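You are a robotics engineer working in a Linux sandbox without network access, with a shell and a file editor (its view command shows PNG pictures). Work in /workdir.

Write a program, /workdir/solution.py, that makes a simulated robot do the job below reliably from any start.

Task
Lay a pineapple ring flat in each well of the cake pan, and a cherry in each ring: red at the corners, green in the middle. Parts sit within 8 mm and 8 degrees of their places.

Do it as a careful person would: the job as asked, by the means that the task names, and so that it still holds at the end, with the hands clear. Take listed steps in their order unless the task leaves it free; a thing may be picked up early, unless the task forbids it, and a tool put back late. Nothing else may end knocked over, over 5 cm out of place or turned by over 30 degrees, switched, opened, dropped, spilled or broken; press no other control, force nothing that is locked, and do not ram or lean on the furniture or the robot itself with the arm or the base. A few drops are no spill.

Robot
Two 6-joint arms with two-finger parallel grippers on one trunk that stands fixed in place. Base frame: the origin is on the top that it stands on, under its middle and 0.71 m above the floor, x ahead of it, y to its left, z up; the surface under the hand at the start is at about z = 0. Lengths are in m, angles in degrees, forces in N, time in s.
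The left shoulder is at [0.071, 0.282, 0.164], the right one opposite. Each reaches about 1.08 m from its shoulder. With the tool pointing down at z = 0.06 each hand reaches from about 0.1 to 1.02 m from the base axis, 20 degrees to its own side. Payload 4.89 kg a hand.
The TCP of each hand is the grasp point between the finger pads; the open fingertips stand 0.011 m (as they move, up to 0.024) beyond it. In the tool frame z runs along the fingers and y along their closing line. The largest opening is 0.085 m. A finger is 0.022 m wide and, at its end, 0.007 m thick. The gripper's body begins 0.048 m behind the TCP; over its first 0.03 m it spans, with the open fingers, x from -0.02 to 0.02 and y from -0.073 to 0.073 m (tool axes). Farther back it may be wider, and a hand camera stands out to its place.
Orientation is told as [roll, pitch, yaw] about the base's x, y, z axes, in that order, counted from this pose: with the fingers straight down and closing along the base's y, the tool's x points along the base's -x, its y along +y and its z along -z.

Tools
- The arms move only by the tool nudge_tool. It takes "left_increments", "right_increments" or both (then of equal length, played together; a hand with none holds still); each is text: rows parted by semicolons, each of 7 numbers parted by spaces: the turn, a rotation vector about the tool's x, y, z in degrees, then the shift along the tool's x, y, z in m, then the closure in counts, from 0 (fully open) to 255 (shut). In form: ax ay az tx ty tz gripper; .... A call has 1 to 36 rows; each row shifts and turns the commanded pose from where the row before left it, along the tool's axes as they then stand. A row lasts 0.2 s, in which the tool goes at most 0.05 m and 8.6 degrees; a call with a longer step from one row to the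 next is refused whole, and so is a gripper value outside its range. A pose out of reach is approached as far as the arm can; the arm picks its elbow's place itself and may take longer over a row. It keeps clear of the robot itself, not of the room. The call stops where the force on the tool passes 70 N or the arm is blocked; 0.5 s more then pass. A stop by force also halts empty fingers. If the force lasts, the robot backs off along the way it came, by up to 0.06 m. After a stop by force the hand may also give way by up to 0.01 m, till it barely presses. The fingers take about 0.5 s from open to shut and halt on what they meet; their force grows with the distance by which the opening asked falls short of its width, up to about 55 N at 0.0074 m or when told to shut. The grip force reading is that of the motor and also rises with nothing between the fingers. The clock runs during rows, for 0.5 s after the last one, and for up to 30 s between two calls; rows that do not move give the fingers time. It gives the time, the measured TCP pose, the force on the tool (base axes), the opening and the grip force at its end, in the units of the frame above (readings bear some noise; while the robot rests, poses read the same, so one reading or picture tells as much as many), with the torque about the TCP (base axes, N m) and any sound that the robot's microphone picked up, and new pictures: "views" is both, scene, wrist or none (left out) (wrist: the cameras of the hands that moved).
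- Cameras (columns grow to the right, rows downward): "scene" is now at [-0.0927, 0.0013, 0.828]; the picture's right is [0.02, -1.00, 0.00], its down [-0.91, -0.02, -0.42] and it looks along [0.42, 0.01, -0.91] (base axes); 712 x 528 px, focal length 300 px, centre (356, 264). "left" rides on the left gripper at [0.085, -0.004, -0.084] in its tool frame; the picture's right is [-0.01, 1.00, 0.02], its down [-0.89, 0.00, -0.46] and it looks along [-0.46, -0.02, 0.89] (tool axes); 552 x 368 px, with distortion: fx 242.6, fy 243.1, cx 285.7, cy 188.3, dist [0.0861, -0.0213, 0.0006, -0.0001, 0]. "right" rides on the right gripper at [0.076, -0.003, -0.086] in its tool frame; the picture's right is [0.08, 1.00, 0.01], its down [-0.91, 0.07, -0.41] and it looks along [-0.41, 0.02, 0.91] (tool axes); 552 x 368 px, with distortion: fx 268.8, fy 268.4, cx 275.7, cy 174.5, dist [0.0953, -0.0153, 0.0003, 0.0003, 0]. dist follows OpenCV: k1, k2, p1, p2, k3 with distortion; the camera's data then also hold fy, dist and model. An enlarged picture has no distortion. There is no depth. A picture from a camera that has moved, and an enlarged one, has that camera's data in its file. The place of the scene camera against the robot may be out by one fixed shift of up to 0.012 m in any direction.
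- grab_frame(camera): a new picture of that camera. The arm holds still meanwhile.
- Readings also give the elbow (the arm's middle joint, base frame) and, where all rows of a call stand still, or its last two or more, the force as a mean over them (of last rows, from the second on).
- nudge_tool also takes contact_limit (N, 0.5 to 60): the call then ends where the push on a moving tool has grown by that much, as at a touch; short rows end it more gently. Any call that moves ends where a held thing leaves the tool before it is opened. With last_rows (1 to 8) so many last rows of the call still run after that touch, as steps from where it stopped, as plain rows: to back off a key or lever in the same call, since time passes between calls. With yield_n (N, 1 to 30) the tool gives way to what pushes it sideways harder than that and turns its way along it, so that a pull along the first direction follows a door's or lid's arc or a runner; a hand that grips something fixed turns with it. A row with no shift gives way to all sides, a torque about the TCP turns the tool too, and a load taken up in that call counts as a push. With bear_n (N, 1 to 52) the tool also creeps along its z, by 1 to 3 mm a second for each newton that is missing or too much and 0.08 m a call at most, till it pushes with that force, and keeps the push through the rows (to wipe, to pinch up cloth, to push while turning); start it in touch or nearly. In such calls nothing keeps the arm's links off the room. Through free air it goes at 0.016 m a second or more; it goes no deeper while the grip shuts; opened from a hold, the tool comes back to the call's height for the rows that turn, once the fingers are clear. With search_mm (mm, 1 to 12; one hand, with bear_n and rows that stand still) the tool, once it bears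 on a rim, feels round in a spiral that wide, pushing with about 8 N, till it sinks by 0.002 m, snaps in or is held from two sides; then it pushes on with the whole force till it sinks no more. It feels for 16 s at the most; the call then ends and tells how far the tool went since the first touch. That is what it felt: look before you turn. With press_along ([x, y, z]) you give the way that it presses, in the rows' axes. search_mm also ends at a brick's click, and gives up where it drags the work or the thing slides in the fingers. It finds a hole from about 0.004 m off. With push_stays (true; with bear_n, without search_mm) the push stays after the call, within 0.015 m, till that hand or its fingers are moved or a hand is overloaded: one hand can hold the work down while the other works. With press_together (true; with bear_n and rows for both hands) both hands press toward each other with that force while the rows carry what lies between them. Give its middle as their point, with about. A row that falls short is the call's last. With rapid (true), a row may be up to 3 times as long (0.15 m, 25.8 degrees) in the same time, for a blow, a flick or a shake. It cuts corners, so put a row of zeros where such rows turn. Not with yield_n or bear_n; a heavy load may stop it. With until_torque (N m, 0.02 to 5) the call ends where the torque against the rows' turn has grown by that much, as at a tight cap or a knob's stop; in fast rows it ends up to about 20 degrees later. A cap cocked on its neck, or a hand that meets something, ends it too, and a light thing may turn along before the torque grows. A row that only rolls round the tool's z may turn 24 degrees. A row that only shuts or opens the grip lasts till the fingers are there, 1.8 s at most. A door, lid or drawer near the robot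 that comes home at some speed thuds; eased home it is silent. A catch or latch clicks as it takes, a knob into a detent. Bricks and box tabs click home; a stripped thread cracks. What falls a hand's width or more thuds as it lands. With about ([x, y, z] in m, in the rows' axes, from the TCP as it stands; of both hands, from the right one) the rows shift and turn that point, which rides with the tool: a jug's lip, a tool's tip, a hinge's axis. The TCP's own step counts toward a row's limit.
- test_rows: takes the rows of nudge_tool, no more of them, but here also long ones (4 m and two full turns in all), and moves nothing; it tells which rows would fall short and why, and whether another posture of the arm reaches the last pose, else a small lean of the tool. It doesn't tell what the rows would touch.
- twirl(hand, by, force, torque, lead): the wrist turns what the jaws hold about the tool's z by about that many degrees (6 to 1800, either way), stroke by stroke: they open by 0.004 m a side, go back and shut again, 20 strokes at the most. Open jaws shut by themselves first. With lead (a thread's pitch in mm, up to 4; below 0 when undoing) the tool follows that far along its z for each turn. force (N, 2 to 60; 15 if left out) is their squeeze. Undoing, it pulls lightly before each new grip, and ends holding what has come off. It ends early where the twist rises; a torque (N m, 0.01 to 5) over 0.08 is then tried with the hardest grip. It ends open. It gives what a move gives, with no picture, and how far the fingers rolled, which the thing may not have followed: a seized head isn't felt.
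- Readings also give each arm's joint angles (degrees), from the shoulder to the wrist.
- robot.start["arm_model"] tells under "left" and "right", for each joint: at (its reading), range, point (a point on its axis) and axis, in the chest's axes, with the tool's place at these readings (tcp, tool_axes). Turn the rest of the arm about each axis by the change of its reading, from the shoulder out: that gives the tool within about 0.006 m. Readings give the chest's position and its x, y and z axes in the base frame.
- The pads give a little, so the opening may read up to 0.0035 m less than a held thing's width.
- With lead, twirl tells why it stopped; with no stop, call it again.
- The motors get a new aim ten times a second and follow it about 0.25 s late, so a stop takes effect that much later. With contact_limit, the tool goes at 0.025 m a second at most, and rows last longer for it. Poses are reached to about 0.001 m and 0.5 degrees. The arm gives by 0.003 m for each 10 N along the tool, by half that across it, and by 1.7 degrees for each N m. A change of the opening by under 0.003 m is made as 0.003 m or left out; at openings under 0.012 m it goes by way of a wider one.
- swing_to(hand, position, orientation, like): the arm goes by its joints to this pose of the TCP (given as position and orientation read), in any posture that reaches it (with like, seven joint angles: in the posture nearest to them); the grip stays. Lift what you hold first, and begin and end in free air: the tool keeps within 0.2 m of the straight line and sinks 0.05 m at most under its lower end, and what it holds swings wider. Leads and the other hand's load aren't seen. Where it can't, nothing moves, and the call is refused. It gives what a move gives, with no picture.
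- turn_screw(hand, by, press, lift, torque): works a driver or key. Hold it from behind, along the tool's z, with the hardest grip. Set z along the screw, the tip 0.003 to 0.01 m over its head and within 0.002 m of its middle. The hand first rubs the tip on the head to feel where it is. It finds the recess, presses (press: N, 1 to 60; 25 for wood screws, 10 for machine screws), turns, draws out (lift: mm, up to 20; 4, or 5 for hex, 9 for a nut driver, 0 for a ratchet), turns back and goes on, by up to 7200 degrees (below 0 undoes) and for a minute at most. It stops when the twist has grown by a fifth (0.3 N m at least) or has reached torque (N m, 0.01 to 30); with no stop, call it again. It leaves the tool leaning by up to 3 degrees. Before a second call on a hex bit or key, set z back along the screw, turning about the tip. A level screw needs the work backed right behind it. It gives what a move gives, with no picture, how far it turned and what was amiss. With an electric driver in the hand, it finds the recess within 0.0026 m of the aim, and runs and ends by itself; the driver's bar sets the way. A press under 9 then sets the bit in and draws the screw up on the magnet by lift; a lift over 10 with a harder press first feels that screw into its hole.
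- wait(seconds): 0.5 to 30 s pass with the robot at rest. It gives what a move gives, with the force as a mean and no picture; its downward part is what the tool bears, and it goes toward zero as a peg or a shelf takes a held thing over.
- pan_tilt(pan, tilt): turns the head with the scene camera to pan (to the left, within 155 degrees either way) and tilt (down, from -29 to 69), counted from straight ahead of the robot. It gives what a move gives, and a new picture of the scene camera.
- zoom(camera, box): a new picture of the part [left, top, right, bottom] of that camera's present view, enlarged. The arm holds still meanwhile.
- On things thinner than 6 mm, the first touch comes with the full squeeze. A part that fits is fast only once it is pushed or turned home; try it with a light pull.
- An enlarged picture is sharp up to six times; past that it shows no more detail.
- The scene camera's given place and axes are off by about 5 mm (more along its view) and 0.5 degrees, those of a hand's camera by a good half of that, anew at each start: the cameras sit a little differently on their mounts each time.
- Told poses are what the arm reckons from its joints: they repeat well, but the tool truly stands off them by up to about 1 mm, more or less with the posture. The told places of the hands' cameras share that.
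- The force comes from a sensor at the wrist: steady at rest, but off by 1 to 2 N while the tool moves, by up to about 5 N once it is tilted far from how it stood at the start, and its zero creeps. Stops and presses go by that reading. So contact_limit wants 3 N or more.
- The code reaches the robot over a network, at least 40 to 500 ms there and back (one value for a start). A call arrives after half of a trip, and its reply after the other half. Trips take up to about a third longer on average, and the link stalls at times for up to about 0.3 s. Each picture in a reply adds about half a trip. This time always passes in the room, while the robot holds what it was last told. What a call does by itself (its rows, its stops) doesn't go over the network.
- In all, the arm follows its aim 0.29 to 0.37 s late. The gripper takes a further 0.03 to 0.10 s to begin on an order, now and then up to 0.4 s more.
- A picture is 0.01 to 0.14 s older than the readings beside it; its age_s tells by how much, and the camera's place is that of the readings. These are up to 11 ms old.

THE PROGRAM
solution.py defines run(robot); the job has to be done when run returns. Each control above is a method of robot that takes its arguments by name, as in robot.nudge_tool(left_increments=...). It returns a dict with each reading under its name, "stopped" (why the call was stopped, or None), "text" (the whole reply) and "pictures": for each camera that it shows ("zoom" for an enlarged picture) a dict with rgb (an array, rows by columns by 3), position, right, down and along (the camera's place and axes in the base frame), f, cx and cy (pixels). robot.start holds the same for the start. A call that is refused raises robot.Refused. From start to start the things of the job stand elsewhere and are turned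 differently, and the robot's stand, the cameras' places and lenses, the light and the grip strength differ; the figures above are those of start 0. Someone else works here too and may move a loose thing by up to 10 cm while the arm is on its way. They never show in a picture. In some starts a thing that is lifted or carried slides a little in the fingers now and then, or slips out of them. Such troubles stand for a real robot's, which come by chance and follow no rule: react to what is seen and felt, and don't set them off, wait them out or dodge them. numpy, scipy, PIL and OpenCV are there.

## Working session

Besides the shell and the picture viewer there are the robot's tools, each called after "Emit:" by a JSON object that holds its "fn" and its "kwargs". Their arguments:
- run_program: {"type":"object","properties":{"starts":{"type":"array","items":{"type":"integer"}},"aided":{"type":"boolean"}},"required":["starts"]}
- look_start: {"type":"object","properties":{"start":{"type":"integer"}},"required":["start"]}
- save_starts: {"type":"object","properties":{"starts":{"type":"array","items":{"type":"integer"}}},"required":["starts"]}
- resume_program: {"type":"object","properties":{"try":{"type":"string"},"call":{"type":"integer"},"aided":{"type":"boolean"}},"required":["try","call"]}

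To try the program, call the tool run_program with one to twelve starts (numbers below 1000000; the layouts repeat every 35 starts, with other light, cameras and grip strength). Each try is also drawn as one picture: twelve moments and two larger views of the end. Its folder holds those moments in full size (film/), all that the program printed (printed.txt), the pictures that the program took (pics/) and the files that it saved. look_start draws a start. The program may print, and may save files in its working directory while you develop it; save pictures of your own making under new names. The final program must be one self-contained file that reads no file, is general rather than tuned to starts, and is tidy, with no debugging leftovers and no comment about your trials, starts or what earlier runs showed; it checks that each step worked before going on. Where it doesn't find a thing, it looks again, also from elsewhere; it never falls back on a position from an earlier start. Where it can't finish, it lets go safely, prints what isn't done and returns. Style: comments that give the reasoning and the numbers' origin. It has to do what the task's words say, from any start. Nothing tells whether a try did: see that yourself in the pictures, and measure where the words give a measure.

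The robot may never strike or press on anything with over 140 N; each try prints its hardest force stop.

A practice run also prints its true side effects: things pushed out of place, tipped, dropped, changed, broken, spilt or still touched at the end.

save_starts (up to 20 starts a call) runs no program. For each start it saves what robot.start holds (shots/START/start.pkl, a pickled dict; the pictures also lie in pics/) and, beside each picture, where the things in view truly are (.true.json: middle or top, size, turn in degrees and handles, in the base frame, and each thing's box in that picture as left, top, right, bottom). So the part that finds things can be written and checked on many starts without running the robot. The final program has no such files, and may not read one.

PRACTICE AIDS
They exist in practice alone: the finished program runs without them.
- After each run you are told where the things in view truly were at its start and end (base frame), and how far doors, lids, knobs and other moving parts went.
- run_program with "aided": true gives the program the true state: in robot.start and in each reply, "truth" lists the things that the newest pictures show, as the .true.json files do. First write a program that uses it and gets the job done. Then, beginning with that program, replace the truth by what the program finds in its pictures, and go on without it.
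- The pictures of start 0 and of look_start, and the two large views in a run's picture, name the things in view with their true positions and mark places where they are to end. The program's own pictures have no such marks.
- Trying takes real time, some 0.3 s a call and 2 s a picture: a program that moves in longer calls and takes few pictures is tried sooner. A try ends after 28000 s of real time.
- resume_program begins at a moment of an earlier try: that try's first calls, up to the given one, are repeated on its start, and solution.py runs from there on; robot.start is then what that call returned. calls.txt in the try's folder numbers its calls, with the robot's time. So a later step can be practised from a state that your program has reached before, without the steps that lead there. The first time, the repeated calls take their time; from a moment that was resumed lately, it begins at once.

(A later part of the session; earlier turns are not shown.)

```bash
cd /workdir/my; ls; cat build.sh; md5sum ../solution.py final_029.py; cat p4_job.py
```

```text
a.png
b.png
base.py
build.sh
c35.py
c35b.py
cal.pkl
cam.py
ch.py
ch0.pkl
ch0.txt
ch1.pkl
ch1.txt
ch2.py
data.py
e.py
ed.py
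ev.sh
ex.py
fin.py
final_029.py
fl.py
fp.py
gr.py
grid.py
hc.py
hc0.pkl
hc1.pkl
hc2.py
lib.py
m1.py
mv.py
o0.txt
o1.txt
ov.py
ov0.png
ov1.png
ov2.png
ov2.py
p1_motion.py
p2_vision.py
p3_plan.py
p4_job.py
sl.py
slides.py
sum.py
t.py
t1.py
t10.py
t11.py
t12.py
t13.py
t14.py
t15.py
t2.py
t28.py
t3.py
t4.py
t5.py
t6.py
t7.py
t8.py
t9.py
top.py
un.py
ver.py
zz_debug.py
zz_drop.py
zz_exp.py
#!/bin/sh
cd /workdir/my; cat p[0-9]_*.py "$@" > ../solution.py; python3 -c "import ast;ast.parse(open('/workdir/solution.py').read())"; wc -l ../solution.py
56dd72bfc7067f73c73ec1e1256ca28f  ../solution.py
56dd72bfc7067f73c73ec1e1256ca28f  final_029.py


# -------------------------------------------------------------------------------------------- the job

KINDS = ("ring", "red", "green")  # in the leaflet's order
NAMES = {"ring": "pineapple ring", "red": "red cherry", "green": "green cherry"}
WELLS_FOR = {"ring": range(6), "red": (0, 1, 4, 5), "green": (2, 3)}
TABLE_AREA = (-0.1, -0.72), (0.8, 0.72)
# Poses of the left hand; the right one mirrors them. They are above everything on the table, well inside
# its edges, and between them the hand cameras see all of it at least twice. The last looks back at the robot.
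LOOKOUTS = [(0.47, 0.26, 0.35, 0, 0), (0.47, 0.16, 0.35, 0, 0), (0.4, 0.21, 0.35, 0, 0),
            (0.32, 0.16, 0.38, 0, 35), (0.32, 0.26, 0.38, 0, 35), (0.4, 0.24, 0.35, -150, 0)]
# A part travels this far over its tray and over the pan's top: clear of both, with no long way to fall.
HOVER, ABOVE_PAN = 0.047, 0.025
POKING = 0.004  # the opening for touching and sliding things with the fingertips
TRIES = 5  # at one spot
Grasp = namedtuple("Grasp", "arm approach in_hand clearance laying")


def near(place, reach):
    return place[:2] - reach, place[:2] + reach


def cheapest(options):
    return min(options, key=lambda option: option[0])


class Load:
    """A part between the fingers: where it was taken, and its place and tilt in the tool's axes."""

    def __init__(self, arm, part):
        self.arm, self.origin = arm, arm.pose.copy()
        self.note(part)
        self.in_hand[1] = 0  # closing has centred it

    def note(self, part):
        self.part, axes = part, self.arm.measured_axes()
        self.in_hand, self.tilt = (part.place - self.arm.read("position")) @ axes, np.r_[part.values[5:], 0] @ axes

    def check(self, view):
        """See how the part now sits, and blank it out. One picture tells a ring's height, but not a cherry's."""
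        values = [*view.tcp + view.tool @ self.in_hand, *self.part.values[3:5], *(view.tool @ self.tilt)[:2]]
        expected = Part(self.part.kind, values)
        # Edges behind it can be stronger than its own, so the search only widens if it is not where it was.
        for reaches in ((3, 2), (12, 6, 3, 2)):
            seen = expected.fitted([view], z=0.001 * expected.is_ring, tilt=4, reaches=reaches)
            if seen.support > 0.65:
                break
        if self.arm.read("grasp_force") < 1 and (seen.support < 0.35 or seen.tint_in(view) < 0.25):
            raise Slipped(f"a {NAMES[seen.kind]} slipped out")
        between_pads = abs((seen.place - view.tcp) @ view.tool[:, 1]) < 0.0015
        self.note(seen if seen.support > 0.55 and between_pads else expected)
        outline = self.part.outline(view)[1]
        view.hide(outline + 0.002 * (outline - self.part.place) / self.part.radius)


class Job:
    def __init__(self, robot):
        self.robot = robot
        self.arms = [Arm(robot, "left"), Arm(robot, "right")]
        self.room = self.pan = None
        self.depth = 0.0295  # of a well; measured once the parts are found
        self.tray_heights = []  # as the fingertips felt them
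        self.parts = []
        self.tried = []  # the place of each part that a hand set out for
        self.approaches = []  # the poses from which hands came down on parts
        self.failed_lifts = 0  # in a row; each makes the next grip a little deeper and firmer
        self.load = None
        self.surveys = 0

    # ---- what is where

    def sample(self, kind, over=(0, 0)):
        """A part of this kit lying on a tray or on a well's floor, which are equally high."""
        radius, height = (RING, RING_HEIGHT) if kind == "ring" else (CHERRY, CHERRY_HEIGHT)
        height *= self.depth
        return Part(kind, [*over[:2], self.pan.top - self.depth + height / 2, radius * self.pan.pitch, height])

    def seat_of(self, part):
        """The well in which this part lies as the task asks, with a margin for the cameras; or None.

        A ring only starts up the sloping wall 6 mm from the middle, so one that is this near and low lies flat.
        """
        well = self.pan.well_at(part.place)
        if well not in WELLS_FOR[part.kind] or apart(part.place, self.pan.wells[well]) > 0.0055:
            return None
        return well if part.place[2] < self.sample(part.kind).place[2] + 0.006 else None

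    def of_kind(self, kind):
        return [part for part in self.parts if part.kind == kind]

    def seated(self, kind):
        """The parts of this kind that are in place, by their wells."""
        seats = {self.seat_of(part): part for part in self.of_kind(kind)}
        return {well: part for well, part in seats.items() if well is not None}

    def open_wells(self, kind):
        return [well for well in WELLS_FOR[kind] if well not in self.seated(kind)]

    def tries_at(self, place):
        return sum(apart(place, earlier) < 0.015 for earlier in self.tried)

    def view(self, arm):
        if arm.name not in arm.reply["pictures"]:
            arm.move([], look=True)
        return View(arm.reply["pictures"][arm.name], arm)

    def look_over_table(self):
        """Pictures of the whole table; each survey takes them from slightly different places."""
        shift = np.r_[0.025 * turned([1, 0], 110 * self.surveys) * (self.surveys > 0), 0, 0, 0]
        self.surveys += 1
        views = []
        for pose in LOOKOUTS:
            ways = [[raised(arm.pose, max(0.35 - arm.pose[2], 0)), mirrored(pose + shift, arm)] for arm in self.arms]
            move_together(self.arms, ways, "wrist")
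            views += [self.view(arm) for arm in self.arms]
        move_together(self.arms, [[mirrored(PARKED, arm)] for arm in self.arms])
        return views

    def look_over_pan(self, arm, pan):
        """Close pictures of the pan from four sides."""
        views = []
        for z, yaw in ((0.17, -130), (0.17, -40), (0.17, 50), (0.1, 0)):
            spots = pan.centre[:2] + level_grid((-0.08, -0.08), (0.081, 0.081), 0.02).reshape(-1, 2)
            poses = np.c_[spots, np.tile([z, yaw * arm.side, 0], (len(spots), 1))]
            self.go(arm, poses[np.argmin(self.room.cost(arm, poses) + 10 * apart(spots, pan.centre))], look=True)
            views.append(self.view(arm))
        return views

    def survey(self):
        """Find the pan and the parts; the first time also the room, and how the hand cameras sit."""
        views = self.look_over_table()
        # The pan is about 3 cm high, and its wells lie 8 to 12 cm apart.
        pan = search_pan(views[::2], (0.02, -0.42), (0.65, 0.42), 0.028, np.arange(0.078, 0.117, 0.003))
        if pan:
            pan, support = pan.fitted(views[::2], [0.01, 0.01, 0.02, 3, 0.005, 0.003])
        if not pan or support < 0.35:
            raise Trouble("the pan was not found")
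        edges = self.room.edges if self.room else table_edges(views, 0)
        # The last two pictures show things from behind, so they cannot be matched with the others.
        self.room = Room(self.arms, edges, tall_points(views[:-2:2]) + tall_points(views[1:-2:2]))
        self.room.note_work(pan, [])
        if self.pan:
            self.pan = Pan([*pan.centre[:2], self.pan.top, pan.yaw, *self.pan.values[4:]])
            self.inspect_pan()
        else:
            self.pan = Pan(np.mean([self.calibrate_camera(arm, pan).values for arm in self.arms[::-1]], 0))
            for view in views:
                view.correct(view.arm.mount_error)
        self.take_stock(views)

    def calibrate_camera(self, arm, pan):
        """Learn how this hand's camera sits; a light touch between four wells gives its height. Returns the pan."""
        views = self.look_over_pan(arm, pan)
        error, pan, support = calibrate(views, pan)
        if support < 0.45:
            raise Trouble(f"the {arm.name} camera's pictures of the pan do not agree")
        pose = cheapest(self.poke_at(arm, wells.mean(0)) for wells in (pan.wells[:4], pan.wells[2:]))[2]
        self.go(arm, raised(pose, 0.02), opening=POKING)
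        top = arm.touch_down(raised(pose, -0.016))
        arm.follow([raised(pose, 0.06)], stride=0.015, look=True)
        after = self.view(arm)
        after.correct(error)
        if top is None or pan.fitted([after], [0.003, 0.003, 0, 1, 0, 0])[1] < 0.45:
            raise Trouble("the pan is not where it was")
        arm.mount_error = error + np.r_[views[0].told_axes @ UP * (top - pan.top), 0, 0, 0]
        floors = [Part("red", [*well - self.depth * UP, 0.01, 0]) for well in pan.wells]
        arm.sugar_tint = max(np.median([floor.tint_in(view) for floor in floors for view in views]), 0)
        return Pan([*pan.centre[:2], top, *pan.values[3:]])

    def take_stock(self, views):
        """Add the parts that lie beside or on the pan: the clear ones, then rings that lean, then the doubtful ones."""
        found = [part for kind in KINDS for part in gather_parts(views, self.sample(kind), *TABLE_AREA, self.pan)
                 if self.pan.well_at(part.place) is None
                 and abs(part.foot - self.pan.top + self.depth * (self.pan.outside(part.place) > 0)) < 0.016]
        self.add(part for part in found if part.support > 0.65)
        if self.parts and not self.tried:
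            self.depth = float(np.clip(self.pan.top - np.median([part.foot for part in self.parts]), 0.023, 0.036))
        self.room.note_work(self.pan, self.parts)
        if len(rings := self.of_kind("ring")) < 6:
            visited = np.array([*self.pan.wells, *self.tried, *(ring.place for ring in rings)])[:, :2]
            area = visited.min(0) - 0.12, visited.max(0) + 0.12
            self.add(gather_fallen(views, self.sample("ring"), rings, *area, self.pan))
        self.add(found)

    def add(self, parts):
        """Note these parts in their order until the kit is complete, except those that were given up."""
        for part in parts:
            known = self.of_kind(part.kind)
            new = all(np.linalg.norm(part.place - other.place) > 0.01 for other in known)
            if new and len(known) < len(WELLS_FOR[part.kind]) and self.tries_at(part.place) < TRIES:
                self.parts.append(part)

    def inspect_pan(self):
        """Forget all parts, and note those that close pictures show in and on the pan."""
        views = self.look_over_pan(self.arms[int(self.pan.centre[1] > 0)], self.pan)
        self.parts = []
        self.follow_pan(views)
        area = near(self.pan.centre, 0.23)
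        found = [part for kind in KINDS for part in gather_parts(views, self.sample(kind), *area, self.pan)
                 if self.pan.outside(part.place) < 0.01 and part.support > 0.55]
        self.parts = [part for part in found if part.is_ring]
        in_holes = [cherry for ring in self.seated("ring").values() if (cherry := self.cherry_in(ring, views))]
        holes = [ring.place for ring in self.seated("ring").values()]
        self.parts += in_holes + [part for part in found
                                  if not part.is_ring and all(apart(part.place, hole) > 0.009 for hole in holes)]

    def cherry_in(self, ring, views):
        """The cherry in this ring's hole, or None. Its outline merges with the hole's, so colour decides."""
        for kind, least in (("red", views[0].arm.sugar_tint + 0.25), ("green", 0.3)):
            cherry = self.sample(kind, ring.place)
            tints = [cherry.tint_in(view) for view in views if cherry.outline(view, self.pan)[3].mean() > 0.7]
            if tints and np.percentile(tints, 35) > least:
                return cherry
        return None

    def follow_pan(self, views):
        """Bring the pan's place up to date, with what lies in it."""
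        pan, support = self.pan.fitted(views, [0.005, 0.005, 0, 2, 0, 0], (8, 4, 2))
        if support < 0.45:
            raise Trouble("the pan is not where it was")
        for k, part in enumerate(self.parts):
            if self.pan.outside(part.place) < 0:
                carried = pan.centre[:2] + turned((part.place - self.pan.centre)[:2], pan.yaw - self.pan.yaw)
                self.parts[k] = Part(part.kind, [*carried, *part.values[2:]], part.support)
        self.pan = pan
        return support

    def find_again(self, part, view):
        """The part as this picture shows it, if it still lies about where it did."""
        found = search_parts(view, part, *near(part.place, 2.2 * part.radius + 0.015), self.pan)
        guesses = [part] + [part.moved_to(other.place) for other in found if apart(other.place, part.place) < 0.012]
        if part.tilt > 8:
            guesses.append(part.fitted([view], self.pan, z=0.002, tilt=5, reaches=(12, 8, 5)))
        seen = max((guess.fitted([view], self.pan, radius=0.0005) for guess in guesses), key=lambda fit: fit.support)
        # Glare can whiten a wet ring, so a clear outline is enough for one.
        if seen.support < 0.45 or (seen.tint_in(view) < 0.15 and not (seen.is_ring and seen.support > 0.8)):
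            raise Trouble(f"a {NAMES[part.kind]} is not where it was")
        return seen

    # ---- moving

    def way_to(self, arm, goal):
        """A free way to a pose, after the other arm has made room."""
        if goal[2] < PARKED[2]:
            self.park(self.arms[arm is self.arms[0]])
        way = self.room.free_way(arm, arm.pose, goal)
        if way is None:
            raise Trouble(f"the {arm.name} arm has no free way")
        return way

    def go(self, arm, goal, **options):
        arm.follow(self.way_to(arm, goal), **options)

    def park(self, arm):
        if np.linalg.norm(arm.pose[:3] - mirrored(PARKED, arm)[:3]) > 0.01:
            self.go(arm, mirrored(PARKED, arm), opening=WIDEST)

    def poke_at(self, arm, place):
        """The freest pose in which the fingertips, nearly shut, are at a place, as (cost, arm, pose)."""
        attitudes = np.array(list(itertools.product(range(-180, 181, 15), (0, 10, 20, 30))))
        poses = pose_for(place, UP * tip_reach(POKING), attitudes)
        poses[:, 2] += PAD_HALF * np.sin(np.radians(attitudes[:, 1]))
        cost = self.room.cost(arm, poses) + (attitudes[:, 1] / 15) ** 2 + np.abs(attitudes[:, 0] - arm.pose[3]) / 1000
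        return cost.min(), arm, poses[cost.argmin()]

    def plan(self, part, well):
        """Choose the arm, its attitude for taking the part and its yaw for laying it down.

        The lean stays the same throughout, so that the part stays level. It is needed close to an arm's foot.
        """
        yaws, leans = np.arange(-180, 181, 15.0), np.arange(0, 51, 10.0)
        attitudes = np.array([(yaw, lean) for lean in leans for yaw in yaws])
        fingers, in_hand, clearances = fit_fingers(part, attitudes, [p for p in self.parts if p is not part], self.pan)
        takes, lays = (pose_for(place, in_hand, attitudes) for place in (part.place, self.pan.wells[well]))
        # Glare or a rim would spoil a second try from the same side as well.
        for earlier in self.approaches:
            fingers += 3 * (apart(earlier, takes) < 0.015) * np.exp(-((attitudes[:, 0] - earlier[3]) / 40) ** 2)
        options = []
        for arm in self.arms:
            take, lay = (np.maximum(self.room.cost(arm, poses), self.room.cost(arm, raised(poses, up)))
                         for poses, up in ((takes, HOVER), (lays, ABOVE_PAN)))
            take += fingers - fingers.min() + (attitudes[:, 1] / 20) ** 2 + np.abs(attitudes[:, 0] - arm.pose[3]) / 1000
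            turn = np.abs(yaws[:, None] - yaws) / 500
            total = take.reshape(len(leans), -1, 1) + lay.reshape(len(leans), 1, -1) + turn
            for k, costs in enumerate(total.reshape(len(attitudes), -1) + 3 * (arm.side * part.place[1] < 0)):
                options.append((costs.min(), arm, k, yaws[np.argsort(costs)[[0, 2]]]))
        options = sorted((option for option in options if option[0] < 30), key=lambda option: option[0])
        # The close looks will shift the poses by some millimetres, so there should be room round them.
        for margin, (_, arm, k, laying_yaws) in itertools.product((0.008, 0.002), options[:4] + options[4:40:3]):
            self.park(self.arms[arm is self.arms[0]])
            hover = raised(takes[k], HOVER)
            approach = self.room.free_way(arm, arm.pose, hover, after=around(hover, margin) + around(takes[k], margin))
            for yaw in laying_yaws if approach is not None else ():
                lay = pose_for(self.pan.wells[well], in_hand[k], (yaw, hover[4]))
                if self.room.free_way(arm, hover, raised(lay, ABOVE_PAN), approach, around(lay, margin)) is not None:
                    return Grasp(arm, approach, in_hand[k], clearances[k], lay[3:])
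        raise Trouble(f"a {NAMES[part.kind]} is out of reach")

    # ---- handling

    def grip(self, arm, part, clearance):
        """Close little by little until the pads just bear on the part.

        Little more than a millimetre further on, a cherry can burst and a ring buckles. Empty jaws read up to 0.4 N.
        """
        width = 2 * max(self.sample(part.kind).radius, part.radius)
        first, last, step, least = (0.0005, -0.009, 2, 1.4) if part.is_ring else (-0.0005, -0.006, 1, 1.05)
        for opening in width + np.arange(first, last, -step * PER_COUNT):
            if arm.pinch(opening, clearance - 0.0005) > least + 0.3 * min(self.failed_lifts, 3):
                return
        self.failed_lifts += 1
        raise Trouble(f"the fingers found no {NAMES[part.kind]}")

    def feel_for(self, arm, part, pose):
        """Come down beside the part until the fingertips touch what it lies on. Returns it at that height."""
        touched = arm.touch_down(raised(pose, part.foot - 0.008 - lowest_tip(pose, arm.opening)))
        if touched is None or touched > part.place[2]:
            return part
        # Touches agree within 0.6 mm, except those on a tray's rim, which are higher.
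        self.tray_heights.append(touched)
        self.depth = self.pan.top - np.percentile(self.tray_heights, 30)
        foot, height = min(touched, self.pan.top - self.depth + 0.0006), self.sample(part.kind).height
        return Part(part.kind, [*part.place[:2], foot + height / 2, part.radius, height])

    def take(self, part, grasp):
        arm, attitude, on_tray = grasp.arm, grasp.approach[-1][3:], self.sample(part.kind, part.place)
        in_hand = grasp.in_hand - UP * 0.0015 * min(self.failed_lifts, 3)
        # From afar a cherry's height may be a centimetre out, so only a ring is believed to be propped up.
        propped = part.is_ring and (part.place[2] > on_tray.place[2] + 0.007 or part.tilt > 8)
        lies_low = self.pan.outside(part.place) > 0 and not propped
        self.approaches.append(grasp.approach[-1])
        arm.follow(grasp.approach, opening=2 * on_tray.radius + grasp.clearance, look=True)
        views = [self.view(arm)]
        seen = self.find_again(on_tray if lies_low else part, views[0])
        # A last look with the fingertips just over it.
        pose = pose_for(seen.place, in_hand, attitude)
        arm.follow([raised(pose, seen.top + 0.007 - lowest_tip(pose, arm.opening))], stride=0.015, look=True)
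        views.append(self.view(arm))
        seen = self.find_again(seen, views[1])
        if lies_low:
            felt = self.feel_for(arm, seen, pose_for(seen.place, in_hand, attitude))
            seen = felt.fitted(views, self.pan, radius=0.0005)
        else:
            seen = seen.fitted(views, self.pan, z=0.002, radius=0.0005)
            arm.touch_down(raised(pose_for(seen.place, in_hand, attitude), -0.001))
        pose = pose_for(seen.place, in_hand, attitude)
        pose[2] = max(pose[2], arm.read("position")[2] + 0.0005)
        arm.follow([pose], stride=0.003)
        if not part.is_ring:
            arm.settle(pose)
        self.grip(arm, seen, grasp.clearance)
        self.load = Load(arm, seen)
        self.carry(raised(pose, HOVER), 0.012)
        self.parts.remove(part)

    def carry(self, goal, stride):
        """Move with the load, and see at the end that it came along. Returns that picture.

        So light a grip is sometimes taken for a loss, which stops the arm; the picture decides.
        """
        arm = self.load.arm
        for _ in range(8):
            stopped = arm.move(self.way_to(arm, goal) if apart(arm.pose, goal) > 0.015 else [goal], stride, look=True)
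            view = self.view(arm)
            try:
                self.load.check(view)
            except Slipped:
                self.load = None
                raise
            if not stopped:
                return view
            if not lost_hold(stopped):
                break
        raise Trouble(stopped)

    def lay(self, well, attitude):
        """Lower the load into a well as far as the fingers fit, let go, and see how it lies."""
        load, target = self.load, self.pan.wells[well]
        arm, kind, ring, views = load.arm, load.part.kind, None, []
        droop = load.part.radius * np.sin(np.radians(load.part.tilt))
        for height, stride in ((ABOVE_PAN, 0.03), (0.012, 0.01)):
            views.append(self.carry(raised(pose_for(target, load.in_hand, attitude), height + droop), stride))
            self.follow_pan(views[-1:])
            target = self.pan.wells[well].copy()
            if kind != "ring":
                # A cherry has only 1.5 mm of play in the hole, so the ring is measured by the same camera.
                # Where the hand hides too much of it, its place in the pan is known from the last look.
                known = self.sample("ring", self.seated("ring")[well].place)
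                seen = known.fitted(views, self.pan, radius=0.0003, reaches=(3, 2))
                ring = seen if seen.support > 0.55 and apart(seen.place, known.place) < 0.0025 else known
                target[:2] = ring.place[:2]
        level = pose_for(target, load.in_hand, attitude)
        if ring:
            release = pose_for(self.sample(kind, target).place, load.in_hand, attitude)
            release[2] += max(ring.top - lowest_tip(release, arm.opening), 0)
            if arm.touch_down(raised(release, 0.006)) is None:
                arm.settle(raised(release, 0.006))
                arm.touch_down(raised(arm.pose, release[2] - arm.read("position")[2]), stride=0.0008)
        else:
            # Beside a ring the fingers fit only 6 mm into the well.
            release = raised(level, self.pan.top - 0.006 - lowest_tip(level, arm.opening))
            arm.touch_down(release)
        if arm.read("position")[2] > release[2] + (0.008 if ring else 0.005):
            raise Trouble(f"something is in the way of a {NAMES[kind]}")
        if not ring and arm.reply["stopped"]:
            arm.move([raised(arm.pose, 0.003)], stride=0.003)  # so that the fingers have room to open
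        arm.move([], opening=arm.opening + (0.007 if ring else 0.004))
        self.load = None
        arm.move([raised(arm.pose, 0.02)], stride=0.008)
        arm.follow([raised(level, 0.055)], stride=0.02, opening=0.07, look=True)
        view = self.view(arm)
        self.follow_pan([view])
        laid = self.cherry_in(ring, [view]) if ring else self.find_again(self.sample(kind, target), view)
        if not laid or self.seat_of(laid) != well:
            raise Trouble(f"a {NAMES[kind]} did not come to lie in its place")
        self.parts.append(laid)

    def bring(self, part, well):
        grasp = self.plan(part, well)
        try:
            self.take(part, grasp)
        except Slipped:  # it still lies there, and is the next task again
            self.failed_lifts += 1
        else:
            self.failed_lifts = 0
            self.lay(well, grasp.laying)

    def centre_ring(self, ring, well):
        """Slide a ring that lies askew in a well to its middle, with the fingertips resting lightly on its hole."""
        _, arm, pose = cheapest(self.poke_at(arm, ring.place) for arm in self.arms)
        self.go(arm, raised(pose, HOVER), opening=POKING, look=True)
        view = self.view(arm)
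        self.follow_pan([view])
        seen = self.find_again(ring, view)
        arm.touch_down(pose + [*(seen.place - ring.place)[:2], 0, 0, 0])
        arm.move([arm.pose + [*(self.pan.wells[well] - seen.place)[:2], 0, 0, 0]], stride=0.001, bear_n=3)
        arm.follow([raised(arm.pose, 0.08)], stride=0.01)

    def next_task(self, patient):
        """The next part and its well, or None.

        Of a heap the top comes first. So do far wells, so that no load passes over finished ones.
        """
        for kind in KINDS:
            wells = [well for well in self.open_wells(kind) if kind == "ring" or well in self.seated("ring")]
            loose = [part for part in self.of_kind(kind)
                     if self.seat_of(part) is None and self.tries_at(part.place) < TRIES]
            if wells and loose:
                part = min(loose, key=lambda part: self.pan.outside(part.place))
                heap = [other for other in loose if apart(other.place, part.place) < 2 * part.radius]
                part = max(heap, key=lambda other: other.place[2])
                strays = [other for other in self.parts if other is not part and self.seat_of(other) is None]
                if free := set(wells) - {self.pan.well_at(other.place) for other in strays}:
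                    source, own = np.mean([other.place for other in loose], 0), self.pan.well_at(part.place)
                    return part, max(free, key=lambda well: (well != own, apart(self.pan.wells[well], source)))
            elif wells and patient:
                raise Trouble(f"a {NAMES[kind]} is missing")
        return None

    def work(self, patient):
        while task := self.next_task(patient):
            part, well = task
            self.tried.append(part.place)
            under = self.pan.well_at(part.place)
            sunk = part.is_ring and under is not None and part.foot < self.pan.top - 0.008
            # Even a ring on top of another has to be in the middle before the fingers fit beside it.
            if sunk and (apart(part.place, self.pan.wells[under]) > 0.003 or part.tilt > 8):
                self.centre_ring(part, under)
            else:
                self.bring(part, well)
            if under is not None:
                self.survey()  # to see what lies in that well now

    def withdraw(self):
        """Put back what is still held, and take both hands up and away."""
        if load := self.load:
            self.load, above = None, raised(load.origin, HOVER)
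            load.arm.move([raised(load.arm.pose, max(above[2] - load.arm.pose[2], 0))], stride=0.012)
            load.arm.move(self.way_to(load.arm, above), stride=0.03)
            load.arm.touch_down(load.origin)
        for arm in self.arms:
            if arm.pose[2] < 0.09:
                arm.move([], opening=arm.opening + 0.005)
                arm.move([raised(arm.pose, 0.09 - arm.pose[2])], stride=0.015)
        for arm in self.arms if self.room else ():
            self.park(arm)

    def not_done(self):
        if not self.pan:
            return ["all of it"]
        return [f"{len(self.open_wells(kind))} x {NAMES[kind]}" for kind in KINDS if self.open_wells(kind)]


def run(robot):
    job = Job(robot)
    idle_rounds = 0
    while idle_rounds < 4 and job.surveys < 16:
        tries = len(job.tried)
        try:
            job.survey()
            job.work(patient=idle_rounds < 2)
            job.inspect_pan()
            job.withdraw()
            if not job.not_done():
                print("Done: each well holds its ring and its cherry.")
                return
        except (Trouble, robot.Refused) as trouble:
            print("Looking again:", trouble)
            try:
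                job.withdraw()
            except (Trouble, robot.Refused) as trouble:
                print("While taking the hands away:", trouble)
        idle_rounds = idle_rounds + 1 if len(job.tried) == tries else 0
    print("Not in place:", ", ".join(job.not_done()))
```

```bash
cd /workdir/my; cat hc2.py; cat ed.py; cat ver.py
```

```text
from lib import *
def fill(p,v):
    P=p.outline(v)[1]; px=v.project(p.place+.8*(P-p.place)); sh=v.shows(px)
    return np.clip(tint(v.colours(px[None])[0],p.kind),0,.5)[sh].mean()*2 if sh.sum()>5 else 0
def match(p,v,cap=.5):
    P=p.outline(v)[1]; px=v.project(p.place+np.array([.8,1.2])[:,None,None]*(P-p.place))
    c=np.clip(tint(v.colours(px),p.kind),0,cap)/cap
    return (c[0]-c[1]).mean()
rng=np.random.default_rng(0); out=[]
runs=sorted(d.split('/')[-2] for d in glob.glob('/workdir/runs/0*/dbg.pkl') if d.split('/')[-2][:3] in('022','023','026','027','030'))
for d in runs[int(sys.argv[1])::2]:
    D,get=run_views(d)
    for b in open(f'/workdir/runs/{d}/dbg.txt').read().split('PLAN')[1:]:
        H=re.findall(r'held pic (\d+) (red|green) (\[.*?\]) r([0-9.]+) h([0-9.]+) .* err (\[.*?\]) .* in hand (\[.*?\])',b)
        if len(H)<3: continue
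        for n,(k,kind,pl,r,h,err,ih) in enumerate(H):
            v=get(int(k)); true=(np.array(eval(pl))-eval(err))/1e3
            base=np.median([eval(x[6]) for x in H],0)/1e3; base[1]=0; good=v.tcp+v.tool@base
            if apart(good,true)>.002: continue
            for slide in (0,rng.choice([-1,1])*rng.uniform(.002,.005)):
                e=Part(kind,[*good+slide*v.tool[:,0],float(r)/1e3,float(h)/1e3]); C=[e,e.fitted([v],reaches=(3,2)),e.fitted([v],reaches=(12,6,3,2))]
                for cap in (.5,1):
                    g=max((e.moved_to(e.place+x*v.tool[:,0]) for x in np.arange(-8,9)*.001),key=lambda p:match(p,v,cap)); g.gain=match(g,v,cap)-match(e,v,cap); C+=[g,g.fitted([v],reaches=(3,2))]
                out.append((d,k,slide,[(1e3*np.linalg.norm(c.place-good),c.support,match(c,v),1e3*abs((c.place-v.tcp)@v.tool[:,1]),getattr(c,'gain',0)) for c in C]))
pickle.dump(out,open(f'hc{sys.argv[1]}.pkl','wb'))
def sub(p,*pairs):
    p='/workdir/my/'+p; s=open(p).read()
    for a,b in pairs:
        assert s.count(a)==1,(p,s.count(a),a)
        s=s.replace(a,b)
    open(p,'w').write(s)
def block(p,start,end,new):
    p='/workdir/my/'+p; s=open(p).read(); assert s.count(start)==1,(p,start); i=s.index(start); j=s.index(end,i+1) if end else len(s)
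    open(p,'w').write(s[:i]+new+s[j:])
"""Offsets from the wells, from the true end positions (mm): pan x y yaw | 6 rings | cherries r g r r g r."""
import pickle,glob,sys,numpy as np
pitch={}
for f in sorted(glob.glob('/workdir/runs/0*/dbg.pkl')):
    n=int(f.split('start')[1].split('/')[0])%35
    if n in pitch: continue
    P=[t for r in pickle.load(open(f,'rb'))['log'][:8] for t in r.get('truth') or [] if 'cake pan' in t['name']]
    if P: pitch[n]=P[0]['size'][0]/3.466*1e3
for l in sys.stdin:
    v=np.array(l.replace('|',' ').split(),float); s=int(v[0]); a=np.radians(v[3]); P=v[4:].reshape(12,2)
    W=v[1:3]+np.array([(i,j) for i in (-1,0,1) for j in (-.5,.5)])*pitch[s%35]@np.array([[np.cos(a),np.sin(a)],[-np.sin(a),np.cos(a)]])
    d=lambda ws,ks:max(np.linalg.norm(W[w]-P[ks],axis=1).min() for w in ws)
    print(s,'worst ring %.1f red %.1f green %.1f'%(d(range(6),list(range(6))),d((0,1,4,5),[6,8,9,11]),d((2,3),[7,10])))
```

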